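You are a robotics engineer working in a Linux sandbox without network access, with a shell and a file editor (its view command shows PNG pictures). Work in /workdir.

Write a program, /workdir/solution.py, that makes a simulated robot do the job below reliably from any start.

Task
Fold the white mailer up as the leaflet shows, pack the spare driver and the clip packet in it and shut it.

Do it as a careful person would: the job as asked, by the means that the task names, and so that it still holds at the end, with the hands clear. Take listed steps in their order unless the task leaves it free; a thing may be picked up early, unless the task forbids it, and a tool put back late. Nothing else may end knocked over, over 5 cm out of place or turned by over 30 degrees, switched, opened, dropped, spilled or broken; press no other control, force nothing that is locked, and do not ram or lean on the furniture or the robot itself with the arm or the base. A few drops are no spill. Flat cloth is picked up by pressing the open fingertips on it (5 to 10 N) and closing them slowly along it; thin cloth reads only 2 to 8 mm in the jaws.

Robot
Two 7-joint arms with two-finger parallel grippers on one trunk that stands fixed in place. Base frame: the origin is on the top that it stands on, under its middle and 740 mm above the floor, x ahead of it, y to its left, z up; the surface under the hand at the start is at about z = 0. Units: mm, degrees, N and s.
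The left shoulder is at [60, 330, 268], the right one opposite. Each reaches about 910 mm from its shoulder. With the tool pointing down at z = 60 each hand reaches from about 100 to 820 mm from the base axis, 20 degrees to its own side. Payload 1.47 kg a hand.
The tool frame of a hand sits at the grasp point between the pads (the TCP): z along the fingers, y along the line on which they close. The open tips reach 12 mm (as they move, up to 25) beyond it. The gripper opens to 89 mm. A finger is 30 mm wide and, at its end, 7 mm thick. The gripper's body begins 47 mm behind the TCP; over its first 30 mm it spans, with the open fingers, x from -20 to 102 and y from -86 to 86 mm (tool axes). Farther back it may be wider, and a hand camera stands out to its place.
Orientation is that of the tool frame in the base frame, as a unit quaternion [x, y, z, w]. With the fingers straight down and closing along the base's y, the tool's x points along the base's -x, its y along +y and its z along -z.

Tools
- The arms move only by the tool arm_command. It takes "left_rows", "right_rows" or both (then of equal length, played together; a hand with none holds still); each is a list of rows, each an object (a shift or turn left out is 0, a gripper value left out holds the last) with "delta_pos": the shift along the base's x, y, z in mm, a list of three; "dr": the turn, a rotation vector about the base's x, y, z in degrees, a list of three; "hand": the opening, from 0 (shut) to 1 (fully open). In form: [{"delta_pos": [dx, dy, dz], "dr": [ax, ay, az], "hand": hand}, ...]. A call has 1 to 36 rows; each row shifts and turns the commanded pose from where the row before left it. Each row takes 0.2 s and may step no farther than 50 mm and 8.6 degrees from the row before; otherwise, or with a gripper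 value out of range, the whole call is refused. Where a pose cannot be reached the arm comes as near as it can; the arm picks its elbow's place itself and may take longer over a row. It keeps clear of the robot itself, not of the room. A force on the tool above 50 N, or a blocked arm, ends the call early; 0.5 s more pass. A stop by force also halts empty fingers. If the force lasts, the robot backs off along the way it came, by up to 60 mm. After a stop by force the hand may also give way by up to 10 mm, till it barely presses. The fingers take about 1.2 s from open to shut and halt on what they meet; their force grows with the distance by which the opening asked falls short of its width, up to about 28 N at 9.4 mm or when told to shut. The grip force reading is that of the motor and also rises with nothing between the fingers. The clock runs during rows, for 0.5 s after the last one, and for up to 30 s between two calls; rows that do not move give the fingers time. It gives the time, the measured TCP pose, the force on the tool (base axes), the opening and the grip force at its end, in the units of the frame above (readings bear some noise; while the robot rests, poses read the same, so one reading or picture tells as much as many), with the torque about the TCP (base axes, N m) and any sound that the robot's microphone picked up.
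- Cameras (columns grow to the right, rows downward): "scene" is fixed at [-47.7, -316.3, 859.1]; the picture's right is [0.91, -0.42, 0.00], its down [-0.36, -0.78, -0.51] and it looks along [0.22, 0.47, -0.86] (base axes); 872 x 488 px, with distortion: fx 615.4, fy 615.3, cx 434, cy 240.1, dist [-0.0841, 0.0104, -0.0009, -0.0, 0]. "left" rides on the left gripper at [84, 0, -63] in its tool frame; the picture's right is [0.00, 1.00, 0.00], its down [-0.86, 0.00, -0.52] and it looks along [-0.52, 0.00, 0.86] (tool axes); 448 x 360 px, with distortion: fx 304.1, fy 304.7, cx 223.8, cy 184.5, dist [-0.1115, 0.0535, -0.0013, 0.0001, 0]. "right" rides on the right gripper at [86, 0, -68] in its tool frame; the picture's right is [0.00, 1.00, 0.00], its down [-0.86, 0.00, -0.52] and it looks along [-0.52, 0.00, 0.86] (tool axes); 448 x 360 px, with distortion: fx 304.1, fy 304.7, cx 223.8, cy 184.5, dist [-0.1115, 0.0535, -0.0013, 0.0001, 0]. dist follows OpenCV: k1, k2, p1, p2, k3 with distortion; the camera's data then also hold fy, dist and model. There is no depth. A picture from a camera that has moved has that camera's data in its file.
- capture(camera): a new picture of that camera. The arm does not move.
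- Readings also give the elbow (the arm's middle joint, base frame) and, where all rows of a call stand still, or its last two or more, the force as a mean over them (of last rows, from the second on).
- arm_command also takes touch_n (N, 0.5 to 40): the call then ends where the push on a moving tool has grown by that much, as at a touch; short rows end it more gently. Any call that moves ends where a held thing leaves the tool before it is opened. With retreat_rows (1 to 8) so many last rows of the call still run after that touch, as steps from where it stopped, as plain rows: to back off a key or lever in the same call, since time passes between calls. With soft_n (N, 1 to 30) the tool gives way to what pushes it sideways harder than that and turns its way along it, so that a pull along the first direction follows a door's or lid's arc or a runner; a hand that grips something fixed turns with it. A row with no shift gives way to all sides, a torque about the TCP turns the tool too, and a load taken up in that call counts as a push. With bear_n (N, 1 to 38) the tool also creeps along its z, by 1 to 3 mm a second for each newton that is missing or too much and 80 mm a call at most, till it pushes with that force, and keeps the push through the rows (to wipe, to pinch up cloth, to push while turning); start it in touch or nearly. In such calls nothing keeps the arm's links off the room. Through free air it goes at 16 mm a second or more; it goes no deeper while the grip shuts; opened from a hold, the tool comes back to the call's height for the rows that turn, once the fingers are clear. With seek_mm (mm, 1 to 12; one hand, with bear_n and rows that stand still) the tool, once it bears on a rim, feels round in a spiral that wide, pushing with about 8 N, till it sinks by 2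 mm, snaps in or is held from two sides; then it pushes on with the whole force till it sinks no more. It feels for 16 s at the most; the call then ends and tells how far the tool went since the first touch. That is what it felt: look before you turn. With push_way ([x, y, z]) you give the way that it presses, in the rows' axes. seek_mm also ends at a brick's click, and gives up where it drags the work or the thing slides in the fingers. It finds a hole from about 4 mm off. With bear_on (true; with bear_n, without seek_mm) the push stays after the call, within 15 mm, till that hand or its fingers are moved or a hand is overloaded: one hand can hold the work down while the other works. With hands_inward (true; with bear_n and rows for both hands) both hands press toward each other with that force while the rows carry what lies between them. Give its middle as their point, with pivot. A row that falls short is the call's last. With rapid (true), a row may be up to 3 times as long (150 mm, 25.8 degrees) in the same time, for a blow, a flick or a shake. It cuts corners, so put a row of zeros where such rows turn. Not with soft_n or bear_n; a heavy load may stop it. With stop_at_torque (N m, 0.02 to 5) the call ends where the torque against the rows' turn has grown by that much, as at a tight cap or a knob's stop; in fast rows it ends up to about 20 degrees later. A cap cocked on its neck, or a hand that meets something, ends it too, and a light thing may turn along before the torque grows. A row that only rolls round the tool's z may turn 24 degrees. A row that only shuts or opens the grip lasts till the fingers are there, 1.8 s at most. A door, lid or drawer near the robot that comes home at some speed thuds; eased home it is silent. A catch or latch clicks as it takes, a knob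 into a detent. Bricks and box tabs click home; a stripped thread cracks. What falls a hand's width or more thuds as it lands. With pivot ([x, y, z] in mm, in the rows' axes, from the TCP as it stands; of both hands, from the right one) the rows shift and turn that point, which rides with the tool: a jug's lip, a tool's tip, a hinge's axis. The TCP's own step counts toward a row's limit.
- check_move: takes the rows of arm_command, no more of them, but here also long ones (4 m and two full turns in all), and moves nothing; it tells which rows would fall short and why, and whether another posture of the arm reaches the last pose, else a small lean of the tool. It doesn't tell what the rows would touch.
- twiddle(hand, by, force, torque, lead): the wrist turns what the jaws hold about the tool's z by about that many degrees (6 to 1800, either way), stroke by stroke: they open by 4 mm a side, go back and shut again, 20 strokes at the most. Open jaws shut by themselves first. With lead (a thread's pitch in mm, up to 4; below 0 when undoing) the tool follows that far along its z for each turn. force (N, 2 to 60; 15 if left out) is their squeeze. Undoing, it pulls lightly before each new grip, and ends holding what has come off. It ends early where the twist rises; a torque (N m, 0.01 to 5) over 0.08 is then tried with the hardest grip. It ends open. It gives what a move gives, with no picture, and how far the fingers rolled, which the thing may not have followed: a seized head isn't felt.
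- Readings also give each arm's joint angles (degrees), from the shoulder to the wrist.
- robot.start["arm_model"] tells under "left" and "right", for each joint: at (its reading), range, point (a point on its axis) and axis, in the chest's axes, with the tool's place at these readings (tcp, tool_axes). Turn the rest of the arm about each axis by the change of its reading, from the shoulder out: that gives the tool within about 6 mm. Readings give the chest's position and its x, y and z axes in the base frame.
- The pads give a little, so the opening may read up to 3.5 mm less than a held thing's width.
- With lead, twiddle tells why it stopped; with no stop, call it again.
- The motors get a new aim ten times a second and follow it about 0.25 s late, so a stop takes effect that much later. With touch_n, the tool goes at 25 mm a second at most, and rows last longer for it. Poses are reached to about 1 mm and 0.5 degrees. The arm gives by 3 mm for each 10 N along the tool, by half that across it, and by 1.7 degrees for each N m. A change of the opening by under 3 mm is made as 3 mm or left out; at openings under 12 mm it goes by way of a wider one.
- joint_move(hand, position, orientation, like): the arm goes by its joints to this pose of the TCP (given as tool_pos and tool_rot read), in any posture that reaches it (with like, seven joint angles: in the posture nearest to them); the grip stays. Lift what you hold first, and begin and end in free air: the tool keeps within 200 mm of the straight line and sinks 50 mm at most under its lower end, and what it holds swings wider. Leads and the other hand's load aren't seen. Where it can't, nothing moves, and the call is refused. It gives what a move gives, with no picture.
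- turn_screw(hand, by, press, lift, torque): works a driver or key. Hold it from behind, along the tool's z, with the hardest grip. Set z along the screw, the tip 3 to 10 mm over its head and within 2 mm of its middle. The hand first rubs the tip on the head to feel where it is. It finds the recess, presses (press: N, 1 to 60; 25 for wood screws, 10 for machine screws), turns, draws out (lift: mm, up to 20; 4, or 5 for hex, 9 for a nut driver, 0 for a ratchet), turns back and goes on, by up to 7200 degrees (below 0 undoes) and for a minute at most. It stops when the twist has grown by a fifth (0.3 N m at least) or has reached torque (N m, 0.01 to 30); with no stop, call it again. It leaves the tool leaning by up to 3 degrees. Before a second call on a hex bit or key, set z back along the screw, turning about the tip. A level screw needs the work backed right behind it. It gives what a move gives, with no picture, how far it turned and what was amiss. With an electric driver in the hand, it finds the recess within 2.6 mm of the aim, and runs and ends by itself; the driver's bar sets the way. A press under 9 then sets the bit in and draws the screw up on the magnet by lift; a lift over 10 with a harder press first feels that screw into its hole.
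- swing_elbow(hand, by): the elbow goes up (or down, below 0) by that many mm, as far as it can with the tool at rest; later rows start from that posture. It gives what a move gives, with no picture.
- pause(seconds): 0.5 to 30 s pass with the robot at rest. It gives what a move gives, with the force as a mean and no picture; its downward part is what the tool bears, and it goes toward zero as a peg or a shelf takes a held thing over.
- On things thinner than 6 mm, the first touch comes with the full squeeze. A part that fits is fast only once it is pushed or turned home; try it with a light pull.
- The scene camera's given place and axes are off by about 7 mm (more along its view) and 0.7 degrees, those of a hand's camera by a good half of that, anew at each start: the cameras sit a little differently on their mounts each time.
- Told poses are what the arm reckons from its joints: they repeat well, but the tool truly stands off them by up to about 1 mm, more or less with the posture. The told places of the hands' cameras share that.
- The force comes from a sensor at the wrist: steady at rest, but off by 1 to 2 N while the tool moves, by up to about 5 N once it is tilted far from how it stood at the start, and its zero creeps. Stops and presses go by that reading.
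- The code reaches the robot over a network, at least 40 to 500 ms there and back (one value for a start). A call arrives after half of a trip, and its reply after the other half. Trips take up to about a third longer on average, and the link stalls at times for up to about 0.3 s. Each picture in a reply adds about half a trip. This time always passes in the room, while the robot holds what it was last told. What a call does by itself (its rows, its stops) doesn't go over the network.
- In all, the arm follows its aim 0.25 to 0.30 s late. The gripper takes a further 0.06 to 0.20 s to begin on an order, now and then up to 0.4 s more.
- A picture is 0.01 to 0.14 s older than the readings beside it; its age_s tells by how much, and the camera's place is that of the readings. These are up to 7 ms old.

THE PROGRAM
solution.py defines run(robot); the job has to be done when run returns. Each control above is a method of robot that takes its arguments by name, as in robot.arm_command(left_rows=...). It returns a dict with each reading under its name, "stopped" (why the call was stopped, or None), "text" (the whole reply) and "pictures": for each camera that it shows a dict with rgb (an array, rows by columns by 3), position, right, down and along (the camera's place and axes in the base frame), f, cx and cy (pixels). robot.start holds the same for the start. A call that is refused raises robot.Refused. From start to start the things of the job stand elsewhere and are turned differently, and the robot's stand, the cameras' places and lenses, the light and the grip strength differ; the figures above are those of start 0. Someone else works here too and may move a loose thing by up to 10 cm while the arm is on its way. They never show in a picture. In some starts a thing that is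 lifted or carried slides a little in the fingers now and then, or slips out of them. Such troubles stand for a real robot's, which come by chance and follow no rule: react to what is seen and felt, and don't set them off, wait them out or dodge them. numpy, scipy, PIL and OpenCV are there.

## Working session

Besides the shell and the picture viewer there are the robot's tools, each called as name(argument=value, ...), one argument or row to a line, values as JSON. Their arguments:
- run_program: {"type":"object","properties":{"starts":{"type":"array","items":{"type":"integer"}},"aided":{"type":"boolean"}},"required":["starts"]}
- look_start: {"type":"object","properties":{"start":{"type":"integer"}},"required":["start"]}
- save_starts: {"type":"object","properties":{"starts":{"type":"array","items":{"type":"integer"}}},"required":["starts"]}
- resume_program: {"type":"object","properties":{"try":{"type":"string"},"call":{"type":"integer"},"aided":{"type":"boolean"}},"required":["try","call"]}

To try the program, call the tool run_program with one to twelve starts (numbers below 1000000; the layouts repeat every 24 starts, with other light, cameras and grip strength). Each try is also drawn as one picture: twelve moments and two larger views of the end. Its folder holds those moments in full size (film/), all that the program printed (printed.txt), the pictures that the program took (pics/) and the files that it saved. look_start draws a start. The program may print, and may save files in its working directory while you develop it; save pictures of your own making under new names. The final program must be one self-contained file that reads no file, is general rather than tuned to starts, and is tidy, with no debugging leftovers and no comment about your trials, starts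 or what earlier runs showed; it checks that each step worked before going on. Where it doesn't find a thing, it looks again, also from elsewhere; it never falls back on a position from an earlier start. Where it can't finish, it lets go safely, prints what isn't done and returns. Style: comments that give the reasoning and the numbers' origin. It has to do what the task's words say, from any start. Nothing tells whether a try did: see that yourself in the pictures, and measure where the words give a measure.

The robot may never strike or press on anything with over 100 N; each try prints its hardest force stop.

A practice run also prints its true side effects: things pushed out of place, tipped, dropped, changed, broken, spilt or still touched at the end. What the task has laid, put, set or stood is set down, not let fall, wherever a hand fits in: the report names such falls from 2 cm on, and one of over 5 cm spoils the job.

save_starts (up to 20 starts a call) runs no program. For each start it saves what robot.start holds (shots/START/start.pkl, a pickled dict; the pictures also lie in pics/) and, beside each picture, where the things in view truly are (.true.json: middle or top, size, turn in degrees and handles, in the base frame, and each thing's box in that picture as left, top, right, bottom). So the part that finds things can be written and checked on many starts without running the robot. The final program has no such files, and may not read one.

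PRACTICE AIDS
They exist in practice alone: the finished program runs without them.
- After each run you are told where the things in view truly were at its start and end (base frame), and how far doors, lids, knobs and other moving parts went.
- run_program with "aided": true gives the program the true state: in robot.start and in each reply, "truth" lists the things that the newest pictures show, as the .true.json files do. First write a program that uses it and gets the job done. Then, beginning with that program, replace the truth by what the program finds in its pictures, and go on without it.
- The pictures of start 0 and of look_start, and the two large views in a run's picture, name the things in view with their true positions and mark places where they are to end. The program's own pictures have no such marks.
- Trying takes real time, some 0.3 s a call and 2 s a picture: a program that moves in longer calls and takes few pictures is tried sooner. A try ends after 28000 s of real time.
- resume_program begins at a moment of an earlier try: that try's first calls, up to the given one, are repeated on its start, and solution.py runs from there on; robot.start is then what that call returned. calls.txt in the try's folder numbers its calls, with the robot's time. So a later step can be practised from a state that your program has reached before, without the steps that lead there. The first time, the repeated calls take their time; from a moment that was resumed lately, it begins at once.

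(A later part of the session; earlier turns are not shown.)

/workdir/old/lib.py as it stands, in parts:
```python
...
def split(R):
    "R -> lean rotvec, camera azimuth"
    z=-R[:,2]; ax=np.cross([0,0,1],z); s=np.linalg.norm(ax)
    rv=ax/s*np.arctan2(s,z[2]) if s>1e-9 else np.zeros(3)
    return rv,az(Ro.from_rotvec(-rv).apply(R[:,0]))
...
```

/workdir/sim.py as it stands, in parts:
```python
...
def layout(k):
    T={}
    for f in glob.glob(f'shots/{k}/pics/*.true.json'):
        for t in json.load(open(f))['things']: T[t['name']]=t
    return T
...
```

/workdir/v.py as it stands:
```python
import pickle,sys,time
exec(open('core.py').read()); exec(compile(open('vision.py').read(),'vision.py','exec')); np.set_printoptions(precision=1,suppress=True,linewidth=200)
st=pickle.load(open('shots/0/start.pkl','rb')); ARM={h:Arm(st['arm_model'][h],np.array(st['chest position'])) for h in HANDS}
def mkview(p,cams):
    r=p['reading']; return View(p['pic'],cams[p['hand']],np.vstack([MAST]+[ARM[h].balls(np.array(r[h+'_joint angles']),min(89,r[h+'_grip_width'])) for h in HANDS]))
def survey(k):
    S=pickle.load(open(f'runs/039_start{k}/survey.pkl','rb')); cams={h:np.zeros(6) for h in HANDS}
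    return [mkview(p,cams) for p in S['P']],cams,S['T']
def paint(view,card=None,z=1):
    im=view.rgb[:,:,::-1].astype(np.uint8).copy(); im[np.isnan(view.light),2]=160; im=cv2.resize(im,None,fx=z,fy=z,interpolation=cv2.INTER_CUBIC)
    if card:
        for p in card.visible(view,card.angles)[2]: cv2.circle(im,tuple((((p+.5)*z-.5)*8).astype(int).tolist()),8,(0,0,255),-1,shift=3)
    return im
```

```bash
cd /workdir && cat sim.py; cat lay.py; cat mont.py; ls old; cat e17.py
```

```text
"""Design model: MuJoCo card + compliant floating hands + kinematic arms, with the robot's API."""
import mujoco, pickle, json, glob, sys, time
from core import *
np.set_printoptions(precision=1,suppress=True,linewidth=200)
def rect(x0,x1,y0,y1): return [(x0,y0),(x1,y0),(x1,y1),(x0,y1)]
# name,parent,hinge point,axis,width,polys
PAN=[('base',None,None,None,0,[rect(-83,83,-47.5,47.5)]),
 ('front wall','base',(0,-49),(-1,0,0),160,[rect(-79.7,79.7,-112,-49.3)]),
 ('back wall','base',(0,49),(1,0,0),160,[rect(-79.7,79.7,49.3,111.7)]),
 ('lid','back wall',(0,112),(1,0,0),144,[rect(-71.7,71.7,112.3,206.4)]),
 ('tuck flap','lid',(0,206.7),(1,0,0),136,[[(-68,207),(68,207),(68,242),(62,256),(48,262),(-48,262),(-62,256),(-68,242)]])]
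for n,s in(('right',1),('left',-1)):
    f=lambda P:[(s*x,y) for x,y in P]; ax=(0,-s,0); ear=[(80.3,56),(90,52.2),(120,52.2),(123.5,55),(123.5,94.5),(100,109.5),(80.3,109.5)]
    PAN+=[(n+' back ear','back wall',(80*s,0),ax,58,[f(ear)]),(n+' front ear','front wall',(80*s,0),ax,58,[f([(x,-y) for x,y in ear])]),
      (n+' lid wing','lid',(72*s,0),ax,85,[f([(72.3,114),(104,128),(126,154),(126,180),(72.3,199)])]),
      (n+' outer wall','base',(83.3*s,0),ax,100,[f(rect(83.6,146.3,-50.5,50.5))]),
      (n+' wall top',n+' outer wall',(146.6*s,0),ax,100,[f(rect(146.9,152.9,-47,47))]),
      (n+' inner wall',n+' wall top',(153.2*s,0),ax,92,[f([(153.5,-46),(213.3,-43),(213.3,43),(153.5,46)]),f(rect(212,214.6,-9,9))])]
def layout(k):
    T={}
    for f in glob.glob(f'shots/{k}/pics/*.true.json'):
        for t in json.load(open(f))['things']: T[t['name']]=t
    return T
def hand_xml(h):
    fing=''
    for s in(1,-1):
        g=lambda n,x,y0,y1,s0,s1:f'<geom name="{h}.{n}{s}" type="box" size="{x/1e3} {(y1-y0)/2e3} {(s1-s0)/2e3}" pos="0 {s*(y0+y1)/2e3} {-(s0+s1)/2e3}" mass=".03" contype="{2 if h=="left" else 4}" conaffinity="{5 if h=="left" else 3}"/>'
        fing+=f'<body gravcomp="1"><joint name="{h}y{s}" type="slide" axis="0 {s} 0" stiffness="6000" damping="60"/><joint name="{h}z{s}" type="slide" axis="0 0 1" stiffness="30000" damping="150"/>'+g('pad',15,0,2,.1,40).replace('mass','friction=".7" mass')+g('finger',16,1,6.5,0,41)+g('rib',8,6.5,12.5,8.5,41)+f'<geom name="{h}.slant{s}" type="mesh" mesh="slant{s}" mass=".02" contype="{2 if h=="left" else 4}" conaffinity="{5 if h=="left" else 3}"/>'+g('knuckle',6,20,49,55,72)+g('link',15,6,16,42,72)+'</body>'
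    c=f'contype="{2 if h=="left" else 4}" conaffinity="{5 if h=="left" else 3}" mass="0"'
    return f'''<body name="{h}" gravcomp="1"><inertial pos="0 0 0" mass="1" diaginertia=".005 .005 .005"/>'''+''.join(f'<joint name="{h}{i}" type="slide" axis="{a}" stiffness="2800" damping="100"/>' for i,a in enumerate(('1 0 0','0 1 0','0 0 1')))+f'''<joint name="{h}r" type="ball" stiffness="60" damping="1.1"/>
<geom name="{h}.body" type="mesh" mesh="body" {c}/><geom name="{h}.wrist" type="mesh" mesh="wrist" {c}/><geom name="{h}.camera" type="box" size=".015 .021 .015" pos=".093 0 -.082" euler="0 -31 0" {c}/><geom name="{h}.bracket" type="box" size=".04 .015 .003" pos=".068 0 -.114" euler="0 -31 0" {c}/><geom name="{h}.block" type="box" size=".015 .014 .021" pos="-.043 0 -.109" {c}/>{fing}</body>'''
def build(box,items):
    mesh=lambda n,V:f'<mesh name="{n}" vertex="{" ".join("%.5f"%(x/1e3) for v in V for x in v)}"/>'
    A=[mesh('body',[(x*a,y*b,z) for a,b,z in((25,50,-47),(32,50,-100),(36,42,-135)) for x in(1,-1) for y in(1,-1)]),mesh('wrist',[(40*cos(a),40*sin(a),z) for a in range(0,360,36) for z in(-125,-280)])]
    A+=[mesh(f'slant{s}',[(x,s*y,-z) for x in(8,-8) for y,z in((6,38),(12.5,38),(32,56),(32,61),(6,50))]) for s in(1,-1)]
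    def body(p):
        n,par,hp,ax,w,polys=p; x=f'<body name="{n}"'
        x+=f' pos="{box[0]/1e3} {box[1]/1e3} 0" euler="0 0 {box[2]}"><freejoint/>' if par is None else f'><joint name="{n}" pos="{hp[0]/1e3} {hp[1]/1e3} .0015" axis="{ax[0]} {ax[1]} 0" range="{LO} 180" armature="5e-5" damping="{w*4e-5}" solreffriction=".004 1" solimpfriction=".99 .999 .001" solreflimit=".004 1"/>'
        for i,P in enumerate(polys):
            if len(P)==4:
                lo,hi=np.min(P,0)/1e3,np.max(P,0)/1e3; c,e=(lo+hi)/2,(hi-lo)/2; x+=f'<geom name="{n}{"" if i==0 else " tab"}" type="box" pos="{c[0]} {c[1]} .0015" size="{e[0]} {e[1]-.001*(i==0 and "inner" in n)} .0015" density="170"/>'; continue
            A.append(mesh(f'{n}{i}',[(a,b,z) for a,b in P for z in(0,3)])); x+=f'<geom name="{n}{"" if i==0 else " tab"}" type="mesh" mesh="{n}{i}" density="170"/>'
        return x+''.join(body(q) for q in PAN if q[1]==n)+'</body>'
    B=body(PAN[0])+''.join(f'<body name="{n}" pos="{p[0]/1e3} {p[1]/1e3} {s[2]/2e3}" euler="0 0 {p[2]}"><freejoint/><geom name="{n}" type="box" size="{s[0]/2e3} {s[1]/2e3} {s[2]/2e3}" mass=".04"/></body>' for n,(p,s) in items.items())
    return f'''<mujoco><option timestep=".002" cone="elliptic" impratio="30" integrator="implicitfast"><flag multiccd="enable" midphase="disable"/></option><default><geom friction=".48" solref=".005 1" solimp=".99 .999 .001"/></default>
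<asset>{"".join(A)}</asset><worldbody><geom name="table" type="plane" size="1 1 1"/>{B}{hand_xml("left")}{hand_xml("right")}</worldbody><equality><weld body1="world" body2="base" solref=".01 1" solimp=".99 .999 .001"/></equality><contact>{"".join(f'<exclude body1="{a} {o}" body2="{e} wall"/>' for a in HANDS for e in ("front","back") for o in ("wall top","inner wall","outer wall"))}</contact></mujoco>'''
LO=-60; EXCL=0
ab=lambda n:''.join(x[0] for x in n.split())
class Refused(Exception): pass
class Sim:
    Refused=Refused; model=True
    def __init__(s,k=0,box=None,angles={},items=None,hands={}):
        s.start=pickle.load(open(f'shots/{k}/start.pkl','rb')); T=s.T=layout(k); g=lambda n,d:(*T[n]['centre'][:2],T[n]['yaw']) if n in T else d
        s.leaf=Frame(*g('leaflet',(500,-250,-90)))
        s.items={'spare driver':(g('spare driver',(250,500,0)),(74,36,22)),'clip packet':(g('clip packet',(250,-500,0)),(62,42,17))}
        for n,p in zip(list(s.items),items or []): s.items[n]=(p,s.items[n][1])
        s.m=m=mujoco.MjModel.from_xml_string(build(box or g('white mailer',0),s.items)); s.d=d=mujoco.MjData(m)
        s.arm={h:Arm(s.start['arm_model'][h],np.array(s.start['chest position'])) for h in HANDS}
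        s.q={h:np.array(s.start[h+'_joint angles']) for h in HANDS}
        s.cmd={h:[np.array(s.start[h+'_tool_pos']),Rotation.from_quat(s.start[h+'_tool_rot']).as_matrix(),89.] for h in HANDS}; s.wm={h:89. for h in HANDS}
        for h,p in hands.items():
            w=Way(vec(*p[:3]),attitude(p[3]),89.); s.q[h]=s.arm[h].postures([w])[1][0]; s.cmd[h]=[w.tcp,w.rot,89.]
        s.hn=[p[0] for p in PAN[1:]]; s.hj=np.array([m.joint(n).id for n in s.hn]); s.hq=m.jnt_qposadr[s.hj]; s.hd=m.jnt_dofadr[s.hj]; s.hw=np.array([p[4] for p in PAN[1:]])
        s.peak=np.zeros(len(s.hn)); s.rest=np.zeros(len(s.hn)); s.latched=set(); s.br=np.full(len(s.hn),200.)
        for i,n in enumerate(s.hn):
            if ab(n) in angles: a,p=angles[ab(n)]; d.qpos[s.hq[i]]=np.radians(a); s.peak[i]=p; s.rest[i]=.6*p
        for n,p in zip(s.items,items or []): d.qpos[m.jnt_qposadr[m.body(n).jntadr[0]]+2]+=.003
        s.hadr={h:m.jnt_qposadr[m.joint(h+'0').id] for h in HANDS}
        for h in HANDS: s.drive(h,*s.cmd[h]); a=s.hadr[h]; d.qpos[a:a+11]=m.qpos_spring[a:a+11]
        s.gn=[m.geom(i).name for i in range(m.ngeom)]; s.touch={}; s.warn={}; s.shots=[]; s.fg={h:[i for i,n in enumerate(s.gn) if n.startswith(h+'.')] for h in HANDS}
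        s.run(.1); s.start={**s.start,**s.reply()}
    def width(s,h): a=s.hadr[h]; return 1e3*(s.d.qpos[a+7]+s.d.qpos[a+9])
    def drive(s,h,p,R,w):
        a=s.hadr[h]; q=np.zeros(4); mujoco.mju_mat2Quat(q,R.ravel())
        if w<=0: w=-7
        s.wm[h]+=np.clip(w-s.wm[h],-1.5,1.5); wm=s.wm[h]=max(s.wm[h],s.width(h)-9.4)
        if s.width(h)<1.5 and s.d.time>0: wm=max(wm,0)
        t=fingertip(max(wm,0))[2]/1e3
        for g in(1,-1): s.m.geom(f'{h}.knuckle{g}').pos[1:]=g*(.0345-max(wm,0)*.085e-3),-.0635+.0244-t
        s.m.qpos_spring[a:a+11]=[*(p/1e3),*q,wm/2e3,t,wm/2e3,t]
    def tick(s):
        m,d=s.m,s.d; a=np.degrees(d.qpos[s.hq]); s.peak=np.maximum(s.peak,a)
        s.rest=np.maximum(s.rest,np.where(a>10,.46*a,-99)); s.rest+=np.maximum(0,np.where(a>10,.61*a,-99)-s.rest)*.02/2.5; s.rest=np.minimum(s.rest,a+48)
        M=s.hw*np.interp(s.peak,[20,45],[1.1e-3,.8e-3]); k=M/np.radians(20+.54*np.maximum(s.peak,20))
        s.br=np.clip(s.br,a-2.06,a+2.06); ref=np.radians(s.rest-10+5*s.br)/6; k=k*6; fr=0
        for n,sg in(('right',1),('left',-1)):
            i=[s.hn.index(n+x) for x in(' outer wall',' wall top',' inner wall')]
            if abs(a[i[0]]-90)<12 and a[i[1]]+a[i[2]]>177.5 and a[i[1]]>80: s.latched.add(n)
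            if n in s.latched:
                k[i]=2; ref[i]=np.pi/2; k[:2]=3; ref[:2]=np.radians([88.3,89.8])
                for e in(' back ear',' front ear'): g=m.geom(n+e); g.contype=g.conaffinity=0; j=s.hn.index(n+e); k[j]=1; ref[j]=np.pi/2
                g=m.geom(n+' inner wall tab'); g.contype=g.conaffinity=0; m.dof_damping[s.hd[i+[0,1]]]=.03
        cl=[h for h in HANDS if s.cmd[h][2]<=0 and s.width(h)<16 and 50<s.pose(h)[0][2]<70 and s.latched and abs(s.pose(h)[1][2,2])<.97]
        if cl and not d.eq_active[0]: m.eq_data[0,3:10]=d.qpos[:7]
        d.eq_active[0]=bool(cl)
        for h in HANDS:
            g=s.fg[h]; m.geom_priority[g]=h in cl; m.geom_condim[g]=1 if h in cl else 3
        m.jnt_stiffness[s.hj]=k; m.qpos_spring[s.hq]=ref; m.dof_frictionloss[s.hd]=fr
        mujoco.mj_step(m,d,10); F={}
        for g,adr in zip(d.contact.geom,d.contact.efc_address):
            n=s.gn[g[0]],s.gn[g[1]]
            if adr<0 or (n[0]=='table' and '.' not in n[1]): continue
            n='~'.join(sorted(x[0].upper()+x[x.index('.'):].rstrip('-1') if '.' in x else ab(x) for x in n)); F[n]=F.get(n,0)+d.efc_force[adr]
        for n,f in F.items(): s.touch[n]=max(s.touch.get(n,0),f)
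    def run(s,t,old=None):
        N=round(t/.02); tw={h:turn_between(old[h][1],s.cmd[h][1]) for h in HANDS} if old else 0
        for i in range(1,N+1):
            for h in HANDS:
                p,R,w=s.cmd[h]
                if old: p=old[h][0]+(p-old[h][0])*i/N; R=turn(tw[h]*i/N)@old[h][1]
                s.drive(h,p,R,w)
            s.tick()
    def force(s,h): a=s.hadr[h]; return 2800*(s.d.qpos[a:a+3]-s.m.qpos_spring[a:a+3])
    def pose(s,h): b=s.d.body(h); return b.xpos*1e3,b.xmat.reshape(3,3).copy()
    def note(s,n,v,lim):
        if v<lim: s.warn[n]=min(s.warn.get(n,1e9),v)
    def check(s):
        B={h:s.arm[h].balls(s.q[h],max(0,s.cmd[h][2])) for h in HANDS}
        s.note('arms',gap(B['left'],B['right']),10)
        for h in HANDS:
            p,ax,t,R=s.arm[h].forward(s.q[h]); s.note(h+' sing',100*np.linalg.svd(np.c_[np.cross(ax,t-p)/300,ax])[1][-1],14); s.note(h+' limit',np.min(np.abs(s.q[h][:,None]-s.arm[h].limits)),6)
            s.note(h+' column',gap(B[h][:4],B[h][14:]),10); s.note(h+' pole',gap(np.array([[0,0,z,55. if z<130 else 22] for z in range(0,700,30)]),B[h]),15)
            L=s.leaf.local(B[h][:,:3]); e=np.maximum(np.abs(L[:,0])-210,0); t=np.clip(((L[:,1]+96)*193+L[:,2]*265)/(193**2+265**2),0,1)
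            s.note(h+' leaflet',np.min(np.sqrt(e**2+(L[:,1]+96-193*t)**2+(L[:,2]-265*t)**2)-B[h][:,3]),10)
    def reply(s,text='',stopped=None):
        r={'text':text,'stopped':stopped,'time':s.d.time}
        for h in HANDS:
            p,R=s.pose(h); r.update({h+'_tool_pos':p.tolist(),h+'_tool_rot':Rotation.from_matrix(R).as_quat().tolist(),h+'_contact_force':s.force(h).tolist(),h+'_grip_width':s.width(h),h+'_joint angles':s.q[h].round(1).tolist(),h+'_grip_force':3*(s.width(h)-s.wm[h]),h+'_torque':[0,0,0]})
        T=[{'name':'white mailer '+n,'now':np.degrees(s.d.qpos[a])} for n,a in zip(s.hn,s.hq)]
        for n in('base',*s.items):
            p,R=s.pose(n); T.append({'name':'white mailer' if n=='base' else n,'centre':p.round(0).tolist(),'yaw':round(azimuth(R[:,0])),'tilt':round(np.degrees(np.arccos(min(1,R[2,2]))))})
        r['truth']=T+[{'name':'leaflet','centre':[s.leaf.x,s.leaf.y,133],'yaw':s.leaf.yaw}]; return r
    def arm_command(s,left_rows=None,right_rows=None,**kw):
        rows={h:r for h,r in(('left',left_rows),('right',right_rows)) if r}; text=''; stopped=None
        for i in range(len(next(iter(rows.values())))):
            old={h:list(s.cmd[h]) for h in HANDS}; t=.2
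            for h,R in rows.items():
                r=R[i]; dp=np.array(r.get('delta_pos',[0,0,0.])); dr=np.array(r.get('dr',[0,0,0.]))
                if np.linalg.norm(dp)>50 or np.linalg.norm(dr)>8.6: raise Refused('row too long')
                p,Q,w=s.cmd[h]; s.cmd[h]=[p+dp,turn(dr)@Q,89*r['hand'] if 'hand' in r else w]
                if list(r)==['hand']: t=.2+abs(w-s.cmd[h][2])/70
                p,Q,w=s.cmd[h]; q=s.arm[h].solve(Way(p+Q@fingertip(0),Q),s.q[h])
                if q is None: text=h+' out of reach'; s.cmd[h]=old[h]
                else: s.q[h]=q
            s.run(t,old); s.check()
            if text: break
        s.run(.4)
        if max(np.linalg.norm(s.force(h)) for h in HANDS)>50: text=stopped=f'stopped in row {i+1}: force'
        if text:
            for h in HANDS: s.cmd[h][:2]=s.pose(h)
        return s.reply(text,stopped)
    def pause(s,seconds): s.run(seconds); return s.reply()
    def joint_move(s,hand,position,orientation,like=None):
        R=Rotation.from_quat(orientation).as_matrix(); q0=s.q[hand]; q1=np.array(like)
        for t in np.arange(1,9)/8:
            old={h:list(s.cmd[h]) for h in HANDS}; s.q[hand]=q0+(q1-q0)*t
            s.cmd[hand][:2]=s.arm[hand].forward(s.q[hand])[2:] if t<1 else (np.array(position),R); s.run(.1,old); s.check()
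        s.run(.3); return s.reply()
    def capture(s,camera): return {'pictures':{camera:None},'truth':s.reply()['truth']}
    def report(s):
        t=' '.join(f'{n}:{f:.0f}' if f>2 else f'{n}:{f:.1f}' for n,f in sorted(s.touch.items()) if f>.5 and not ('.pad' in n and f>15))+''.join(f' !{n}={v:.0f}' for n,v in s.warn.items()); s.touch={}; s.warn={}; return t
    def draw(s,tag,az=-50,el=25,size=370,span=330,at=(0,0,70)):
        from scipy.spatial import ConvexHull
        m,d=s.m,s.d; c,M=s.pose('base'); az+=azimuth(M[:,0]); c=c+turn(UP*azimuth(M[:,0]))@vec(*at)
        n=heading(az)*cos(el)+UP*sin(el); r=heading(az+90); V=np.array([r,-np.cross(n,r),n])
        im=np.full((size,size,3),(70,100,130),np.uint8); Z=np.full((size,size),-1e9); yy,xx=np.mgrid[:size,:size]; ID=np.zeros((size,size),int)
        for g in range(1,m.ngeom):
            if m.geom_type[g]==6: P=np.array(list(itertools.product((1,-1),repeat=3)))*m.geom_size[g]
            else: i=m.geom_dataid[g]; P=m.mesh_vert[m.mesh_vertadr[i]:][:m.mesh_vertnum[i]]
            P=((P@d.geom_xmat[g].reshape(3,3).T+d.geom_xpos[g])*1e3-c)@V.T*size/span+size/2; H=ConvexHull(P); nm=s.gn[g]
            col=vec(200,120,90) if nm.startswith('left.') else vec(90,90,200) if nm.startswith('right.') else vec(90,200,90) if nm in s.items else vec(170,250,250) if 'ear' in nm or 'wing' in nm else vec(250,250,250)
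            for f,e in zip(H.simplices,H.equations):
                if e[2]<.02: continue
                k=np.zeros((size,size),np.uint8); cv2.fillConvexPoly(k,(P[f,:2]*8).astype(np.int32),1,shift=3); k=np.nonzero(k)
                z=np.clip(-(e[0]*k[1]+e[1]*k[0]+e[3])/e[2],P[f,2].min(),P[f,2].max()); o=z>Z[k]; k=(k[0][o],k[1][o]); Z[k]=z[o]; ID[k]=g
                im[k]=col*(.55+.45*abs(e[:3]@vec(.4,-.7,.59)))
        im[1:,1:][(ID[1:,1:]!=ID[:-1,1:])|(ID[1:,1:]!=ID[1:,:-1])]//=2
        cv2.putText(im,str(tag),(4,16),0,.5,(0,255,255),1); s.shots.append(im)
    def save(s):
        I=s.shots
        if I: I=I+[I[0]*0]*(-len(I)%4 if len(I)>4 else 0); cv2.imwrite('pics/s.png',np.vstack([np.hstack(I[i:i+4]) for i in range(0,len(I),4)]))
import sim,numpy as np,cv2
from core import *
ims=[]
for k in range(24):
    T=sim.layout(k); im=np.full((300,250,3),255,np.uint8); P=lambda p:np.c_[(p[:,0]+120)*.27,150-p[:,1]*.22*1.227].astype(np.int32)
    for y in(330,-330): cv2.circle(im,tuple(P(np.array([[60,y]]))[0].tolist()),17,(0,0,0),1)
    cv2.circle(im,tuple(P(np.array([[0,0]]))[0].tolist()),14,(0,0,0),-1)
    for n,c in(('leaflet',(0,0,255)),('spare driver',(255,0,0)),('clip packet',(0,160,0))):
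        if n in T:
            t=T[n]; F=Frame(*t['centre'][:2],t['yaw']); a,b=t['size'][0]/2,t['size'][1]/2
            cv2.polylines(im,[P(F.place(np.array([[x,y,0] for x,y in sim.rect(-a,a,-b,b)])))],True,c,1)
    t=T['white mailer']; F=Frame(*t['centre'][:2],t['yaw'])
    for G,c,pan in((Frame(297,0,-90),(200,200,200),[p for p in sim.PAN if 'lid' not in p[0] and 'back' not in p[0] and 'tuck' not in p[0]]),(F,(0,100,160),sim.PAN)):
      for p in pan: cv2.polylines(im,[P(G.place(np.array([[x,y,0] for x,y in p[5][0]])))],True,c,1)
    cv2.putText(im,str(k),(200,20),0,.6,(0,0,0),2); im[:,-1]=0; im[-1]=0; ims.append(im)
cv2.imwrite('pics/lay.png',np.vstack([np.hstack(ims[i:i+6]) for i in range(0,24,6)]))
import sys,glob,cv2,numpy as np,os
# mont.py [run] [skip] [scale] : montage of the pictures the program took
run=sys.argv[1] if len(sys.argv)>1 and sys.argv[1]!='-' else sorted(glob.glob('runs/*'),key=os.path.getmtime)[-1]
if not os.path.isdir(run): run=glob.glob(f'runs/{run}*')[0]
sel=sys.argv[2] if len(sys.argv)>2 else ':'
H=int(sys.argv[3]) if len(sys.argv)>3 else 400
fs=[f for f in sorted(glob.glob(run+'/pics/*.png')) if '/000_' not in f]
fs=eval('fs['+sel+']') if ':' in sel else [fs[int(i)] for i in sel.split(',')]
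ims=[]
for f in fs:
    im=cv2.imread(f); im=cv2.resize(im,None,fx=H/im.shape[0],fy=H/im.shape[0],interpolation=cv2.INTER_CUBIC if H>im.shape[0] else cv2.INTER_AREA)
    cv2.putText(im,os.path.basename(f)[:-4],(5,18),0,.6,(0,255,255),2); ims.append(im)
W=1500; rows=[[]]
for im in ims:
    if rows[-1] and sum(i.shape[1] for i in rows[-1])+im.shape[1]>W: rows.append([])
    rows[-1].append(im)
rows=[np.hstack(r) for r in rows]; W=max(r.shape[1] for r in rows)
cv2.imwrite('pics/m.png',np.vstack([np.pad(r,((0,0),(0,W-r.shape[1]),(0,0))) for r in rows])); print(run,len(fs))
e1.py
e10.py
e11.py
e12.py
e13.py
e14.py
e15.py
e16.py
e18.py
e2.py
e3.py
e4.py
e5.py
e6.py
e7.py
e8.py
e9.py
lib.py
parts.py
rect.py
survey.py
SETUP=dict(k=0,box=(304,3,-93),items=[(203,370,-82),(270,-450,-180)],angles={n:(90,130) for n in 'bw fw rbe rfe lbe lfe row rwt riw low lwt liw'.split()}|{'tf':(5,8)},hands={'left':(320,330,275,0),'right':(320,-330,275,0)})
def run(robot):
    b=Body(Spy(robot)); b.robot.capture(camera='scene')
    if b.robot.sim: robot.peak[robot.hn.index('tuck flap')]=90
    where=lambda:print([(true_frame().local(np.array(TRUTH[n]['centre'])),TRUTH[n]['yaw']) for n in('spare driver','clip packet')])
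    it=true_frame('spare driver'); w=it.way(0,0,16,180,180,40,66); to=Frame(300,470,-20)
    travel(b,'left',w,high=130); b.grip('left',29); travel(b,'left',carried(b.aim['left'],it,to),high=130); b.grip('left',66)
    pack(b,true_frame().side(-1),to,(74,36,22),29.5); park(b,'left')
    pack(b,true_frame(),true_frame('clip packet'),(62,42,17),26.5); park(b,'right'); where()
    box=true_frame()
    clamp_side(b,box); fold_wing(b,box.side(-1)); unclamp_side(b,box)
    clamp_side(b,box.side(-1)); fold_wing(b,box); box=true_frame()
    bend_tuck(b,box); close_lid(b,box); park(b,'right'); b.wait(20); show(b,'end',cap=['scene']); where()
```

```bash
cd /workdir && for f in old/e1[0-6].py; do echo "## $f"; cat $f; done 2>/dev/null | cut -c1-260 | head -120; ls runs | tr '\n' ' '; ls pics
```

```text
## old/e10.py
SETUP=dict(k=0,box=(297,0,-90),items=[(203,370,0),(270,-450,0)],angles={'bw':(78,136),'fw':(80,136)})
def run(robot):
    b=Body(Spy(robot)); B=Frame(297,0,-90)
    travel(b,'right',Way(vec(300,-300,HIGH),attitude(0)))
    fold_ears(b,B); fold_ears(b,B.side(-1))
## old/e11.py
SETUP=dict(k=0,box=(304,0,-93),items=[(203,370,0),(270,-450,0)],angles={'bw':(63,136),'fw':(65,128),'rbe':(87,150),'rfe':(84,147)})
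def run(robot):
    b=Body(Spy(robot)); rise(b,'left'); rise(b,'right')
    fold_ears(b,true_frame().side(-1))
    for s in (1,-1): draw_wall(b,true_frame().side(-1),s)
    box=true_frame()
    hold(b, 'left', box.way(-45, 0, 0, 180, 170, 10), 22, heading(box.bearing(0)) * 3)
    raise_side(b,true_frame()); roll_side(b,true_frame()); latch_side(b,true_frame())
    leave_side(b,true_frame())
    rise(b,'left'); b.wait(3); show(b,'free',cap=['scene'])
## old/e12.py
SETUP=dict(k=0,box=(305,2,-93),items=[(203,370,0),(270,-450,0)],angles={'bw':(79,136),'fw':(74,124),'rbe':(87,150),'rfe':(84,147),'lbe':(87,150),'lfe':(84,147)})
def run(robot):
    b=Body(Spy(robot)); b.robot.capture(camera='scene')
    if b.robot.sim: pin_side(b,true_frame()); travel(b,'left',true_frame().way(-80,-20,19,-90,width=30))
    stand_walls(b,true_frame().side(-1))
    raise_side(b,true_frame()); roll_side(b,true_frame()); latch_side(b,true_frame())
    leave_side(b,true_frame())
    b.grip('left',30); rise(b,'left'); b.wait(3); show(b,'free',cap=['scene'])
## old/e13.py
SETUP=dict(k=0,box=(304,3,-93),items=[(308,36,-3),(305,-27,-3)],angles={n:(90,130) for n in 'bw fw rbe rfe lbe lfe row rwt riw low lwt liw'.split()}|{'tf':(5,8)},hands={'left':(320,330,275,0),'right':(320,-330,275,0)})
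def run(robot):
    b=Body(Spy(robot))
    if b.robot.sim: robot.peak[robot.hn.index('tuck flap')]=90
    for m in (1,-1):
        box=true_frame().side(m)
        clamp_side(b,box.side(-m)); fold_wing(b,box); b.grip(SIDE_HAND[-m],30); rise(b,SIDE_HAND[-m])
    park(b,'left'); box=true_frame()
    press_side(b,box.side(-1)); bend_tuck(b,box); close_lid(b,box); rise(b,'left'); b.wait(3); show(b,'end',cap=['scene'])
## old/e14.py
SETUP=dict(k=0,box=(304,3,-93),items=[(203,370,0),(270,-450,0)],angles={n:(90,130) for n in 'bw fw rbe rfe row rwt riw'.split()}|{'lbe':(85,147),'lfe':(86,147),'tf':(5,8)},hands={'left':(320,330,275,0),'right':(320,-330,275,0)})
def run(robot):
    b=Body(Spy(robot)); b.robot.capture(camera='scene'); show(b,'start')
    box=true_frame()
    print(clamp_side(b,box)); show(b,'clamped',draw={})
    box=true_frame().side(-1)
    raise_side(b,box); roll_side(b,true_frame().side(-1)); latch_side(b,true_frame().side(-1))
    leave_side(b,true_frame().side(-1))
    b.grip('right',30); rise(b,'right'); rise(b,'left'); b.wait(3); show(b,'free',cap=['scene','left','right'])
## old/e15.py
def run(robot):
    b=Body(Spy(robot)); b.robot.capture(camera='scene'); show(b,'start')
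    latch_side(b,true_frame().side(-1))
    leave_side(b,true_frame().side(-1))
    b.grip('right',30); park(b,'right'); park(b,'left'); 
    for i in range(3): b.wait(20); show(b,'free')
    show(b,'free',cap=['scene'])
## old/e16.py
SETUP=dict(k=0,box=(304,3,-93),items=[(308,36,-3),(305,-27,-3)],angles={n:(90,130) for n in 'bw fw rbe rfe lbe lfe row rwt riw low lwt liw'.split()}|{'tf':(5,8),'rlw':(101,175),'llw':(101,175)},hands={'left':(320,330,275,0),'right':(320,-330,275,0)})
def run(robot):
    b=Body(Spy(robot))
    if b.robot.sim: robot.peak[robot.hn.index('tuck flap')]=90
    box=true_frame()
    clamp_side(b,box.side(-1)); box=true_frame(); show(b,'hold',draw={}); bend_tuck(b,box); close_lid(b,box); rise(b,'left'); b.wait(3); show(b,'end',cap=['scene'])
002_start1 004_start0 005_start0 006_start0 007_start0 008_start0 009_start0 010_start0 011_start0 012_start0 013_start24 014_start24 015_start16 015_start40 016_start24 017_start24 018_start24 019_start24 020_start24 021_start24 022_start24 023_start24 024_start24 025_start24 026_start24 027_start24 028_start24 029_start24 030_start24 031_start24 032_start24 033_start24 034_start24 035_start24 036_start24 037_start24 038_start24 039_start24 039_start25 039_start26 039_start27 039_start28 039_start29 039_start30 039_start31 039_start32 039_start33 039_start34 039_start35 lay.png
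leaf.png
m.png
r.png
s.png
survey0.png
survey1.png
```

View /workdir/pics/lay.png

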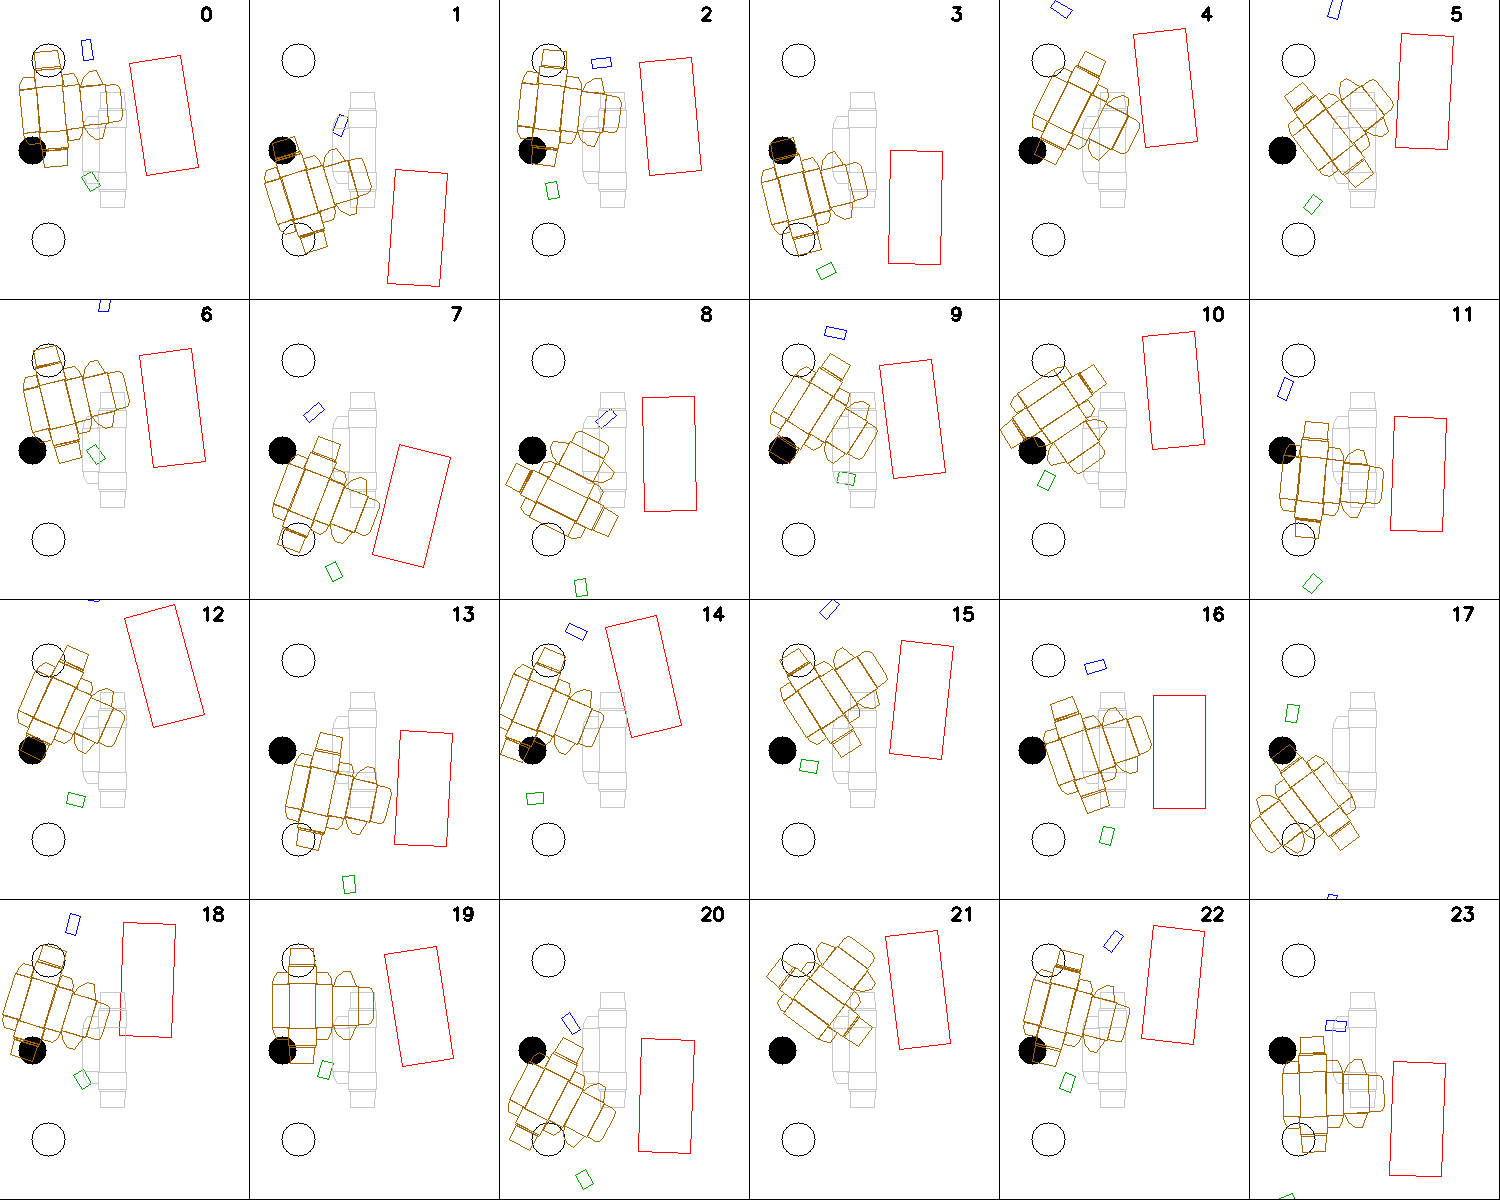

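```bash
cd /workdir && python3 - <<'E'
import sim
for k in range(24):
    T=sim.layout(k)
    print(k,*[f"{n.split()[-1][:4]}({T[n]['centre'][0]:.0f},{T[n]['centre'][1]:.0f},{T[n]['yaw']:.0f})" if n in T else n[:4]+'?' for n in('white mailer','leaflet','spare driver','clip packet')], [n for n in T if not n.startswith('white') and n not in('leaflet','spare driver','clip packet')])
E
cat old/e9.py | cut -c1-250; cat old/e8.py | cut -c1-250
```

```text
0 mail(70,152,-85) leaf(486,128,-81) driv(203,370,-82) pack(217,-117,-59) []
1 mail(65,-166,-73) leaf(499,-290,-94) driv(215,92,-110) pack(149,-590,127) []
2 mail(63,157,-96) leaf(511,124,-85) driv(256,322,6) pack(75,-150,-78) []
3 mail(50,-172,-76) leaf(493,-214,-91) spar? pack(165,-449,-154) []
4 mail(140,155,-116) leaf(493,230,-84) driv(107,522,-35) clip? []
5 mail(173,56,-52) leaf(527,215,-93) driv(195,525,75) pack(113,-201,50) []
6 mail(93,169,-77) leaf(518,154,-83) driv(267,550,-95) pack(236,-17,125) []
7 mail(99,-165,-111) leaf(478,-207,-104) driv(117,139,-139) pack(190,-449,115) []
8 mail(110,-186,-27) leaf(509,-15,-89) driv(273,116,-140) pack(180,-511,-83) []
9 mail(102,154,-122) leaf(481,115,-83) driv(197,433,169) pack(236,-105,168) []
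10 mail(74,161,-146) leaf(524,220,-85) spar? pack(52,-113,-115) []
11 mail(109,-110,-95) leaf(505,-90,-92) driv(12,226,70) pack(112,-496,-130) []
12 mail(83,175,-114) leaf(488,310,-75) driv(211,572,-9) pack(160,-185,-13) []
13 mail(137,-154,-102) leaf(524,-144,-93) spar? pack(248,-499,-85) []
14 mail(3,166,-112) leaf(412,272,-77) driv(162,438,154) pack(10,-179,3) []
15 mail(140,175,-57) leaf(516,185,-96) driv(175,524,-131) pack(99,-60,171) []
16 mail(177,-19,-71) leaf(545,-7,-90) driv(233,309,16) pack(277,-317,-105) []
17 mail(122,-175,127) leaf? driv(185,-573,-94) pack(37,135,83) []
18 mail(21,174,-107) leaf(425,259,-92) driv(150,465,75) pack(187,-109,120) []
19 mail(74,164,-90) leaf(507,162,-81) driv(60,615,146) pack(160,-75,74) []
20 mail(52,-164,-118) leaf(495,-171,-92) driv(144,97,-56) pack(193,-480,120) []
21 mail(136,177,-37) leaf(503,222,-83) driv(139,619,-29) clip? []
22 mail(95,155,-104) leaf(521,241,-96) driv(300,402,-128) pack(131,-121,71) []
23 mail(114,-165,-89) leaf(501,-257,-92) driv(198,90,177) pack(17,-561,22) []
SETUP=dict(k=0,box=(297,0,-90),items=[(203,370,0),(270,-450,0)],angles={'bw':(70,136)})
def run(robot):
    b=Body(Spy(robot)); box=Frame(298,2,-90); hand='left'; length=WALL
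    hinge = hinge_frame(box, -30, -HALF_WIDTH, -90, 180)
    if not b.robot.sim:
        b.go('right',b.aim['right'].at_height(11),over(box.way(-30,10,0,20,70,12),11)); bear(b,'right',35)
    else: hold(b,'right',box.way(-30,10,0,20,70,12),35)
    at=lambda out,z: hinge.way(out+6.5,0,z,70,0,4)
    S=lambda:(show(b,'',F=box), print('   aim',box.local(b.aim[hand].point)))
    travel(b, hand, at(length + 8, 10))
    free = b.force(hand)
    b.go(hand, at(length + 8, 1), speed=40)
    b.push(hand, -UP, 3.5, 8, free); S()
    z=b.measured(hand).point[2]+0.3
    b.go(hand, at(length - 2, z), speed=30); S()
    b.push(hand, -heading(hinge.bearing(0))+UP*.2, 14, 14, free); S()
    x, _, z = hinge.local(b.aim[hand].point); x-=6.5
    crease = hinge.local(b.measured(hand).point)[0] - 6.5 - length
    for a in range(8, 65, 8):
        b.go(hand, at(crease + (x - crease) * cos(a), z + (x - crease) * sin(a)) , speed=40); S()
    b.go(hand, at(crease + length * 0.75, length * 0.8), at(crease + length + 2, length * 0.6), speed=60); S()
SETUP=dict(k=0,box=(297,0,-90),items=[(203,370,0),(270,-450,0)],angles={'bw':(80,136)})
def run(robot):
    b=Body(Spy(robot)); B=Frame(297,2,-90)
    pry_front(b,B)
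    pin_side(b,B); crease_front(b,true_frame()); show(b,'',cap=['scene']); rise(b,'left'); rise(b,'right')
    fold_ears(b,true_frame()); fold_ears(b,true_frame().side(-1)); rise(b,'left'); rise(b,'right'); show(b,'',cap=['scene'])
```

View /workdir/start0/pics/000_scene.png

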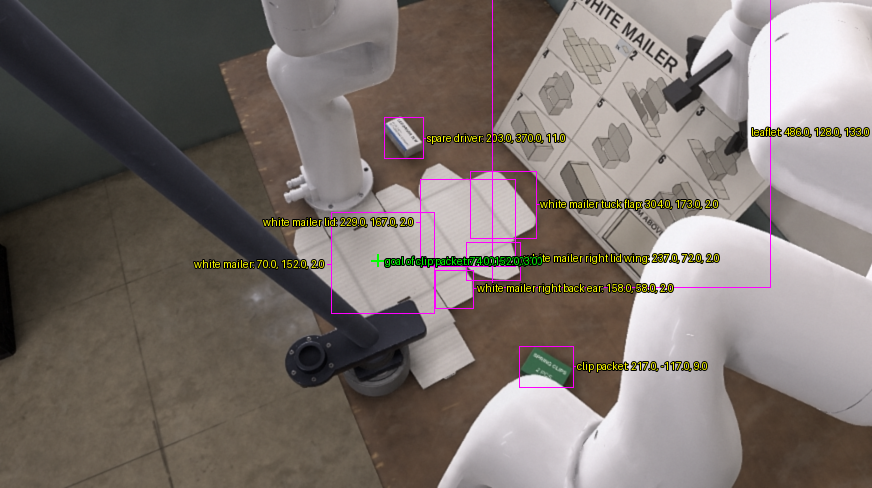

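```bash
cd /workdir && for r in runs/02[4-9]* runs/03[0-8]*; do echo $r $(ls $r/pics | grep -E '(left|right).png' | grep -v ^000 | tr '\n' ' '); done; ls runs/038_start24 runs/038_start24/pics | head -40; head -c 600 runs/038_start24/pics/$(ls runs/038_start24/pics | grep json | tail -1)
```

```text
runs/024_start24
runs/025_start24
runs/026_start24
runs/027_start24
runs/028_start24 152_right.png
runs/029_start24 196_right.png 200_right.png
runs/030_start24 204_right.png 215_right.png
runs/031_start24
runs/032_start24 181_left.png 247_right.png
runs/033_start24 255_right.png
runs/034_start24 254_right.png
runs/035_start24 305_left.png 311_left.png 312_right.png
runs/036_start24
runs/037_start24 345_left.png
runs/038_start24 363_right.png
runs/038_start24:
calls.txt
film
film.png
pics
printed.txt
solution.py

runs/038_start24/pics:
350_scene.json
350_scene.png
360_scene.json
360_scene.png
363_right.json
363_right.png
378_scene.json
378_scene.png
398_scene.json
398_scene.png
407_scene.json
407_scene.png
434_scene.json
434_scene.png
438_scene.json
438_scene.png
{"position": [-278.2, -360.9, 687.9], "right": [0.7675, -0.641, 0.0], "down": [-0.4126, -0.494, -0.7654], "along": [0.4906, 0.5874, -0.6436], "f": 620.5, "cx": 434.0, "cy": 240.1, "fy": 620.4, "dist": [-0.0841, 0.0104, -0.0009, -0.0, 0], "model": "radial", "age_s": 0.1}ls: cannot access 'runs/024_start24/pics': No such file or directory
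ls: cannot access 'runs/025_start24/pics': No such file or directory
ls: cannot access 'runs/026_start24/pics': No such file or directory
ls: cannot access 'runs/027_start24/pics': No such file or directory
```

```bash
cd /workdir && cat > x.py <<'E'
exec(open('v.py').read())
V,c,T=survey(26)
ims=[cv2.resize(paint(v),None,fx=.66,fy=.66,interpolation=cv2.INTER_AREA) for v in V]
cv2.imwrite('pics/m.png',np.vstack([np.hstack(ims[:5]),np.hstack(ims[5:])]))
E
python3 x.py
```

```text
(no output)
```

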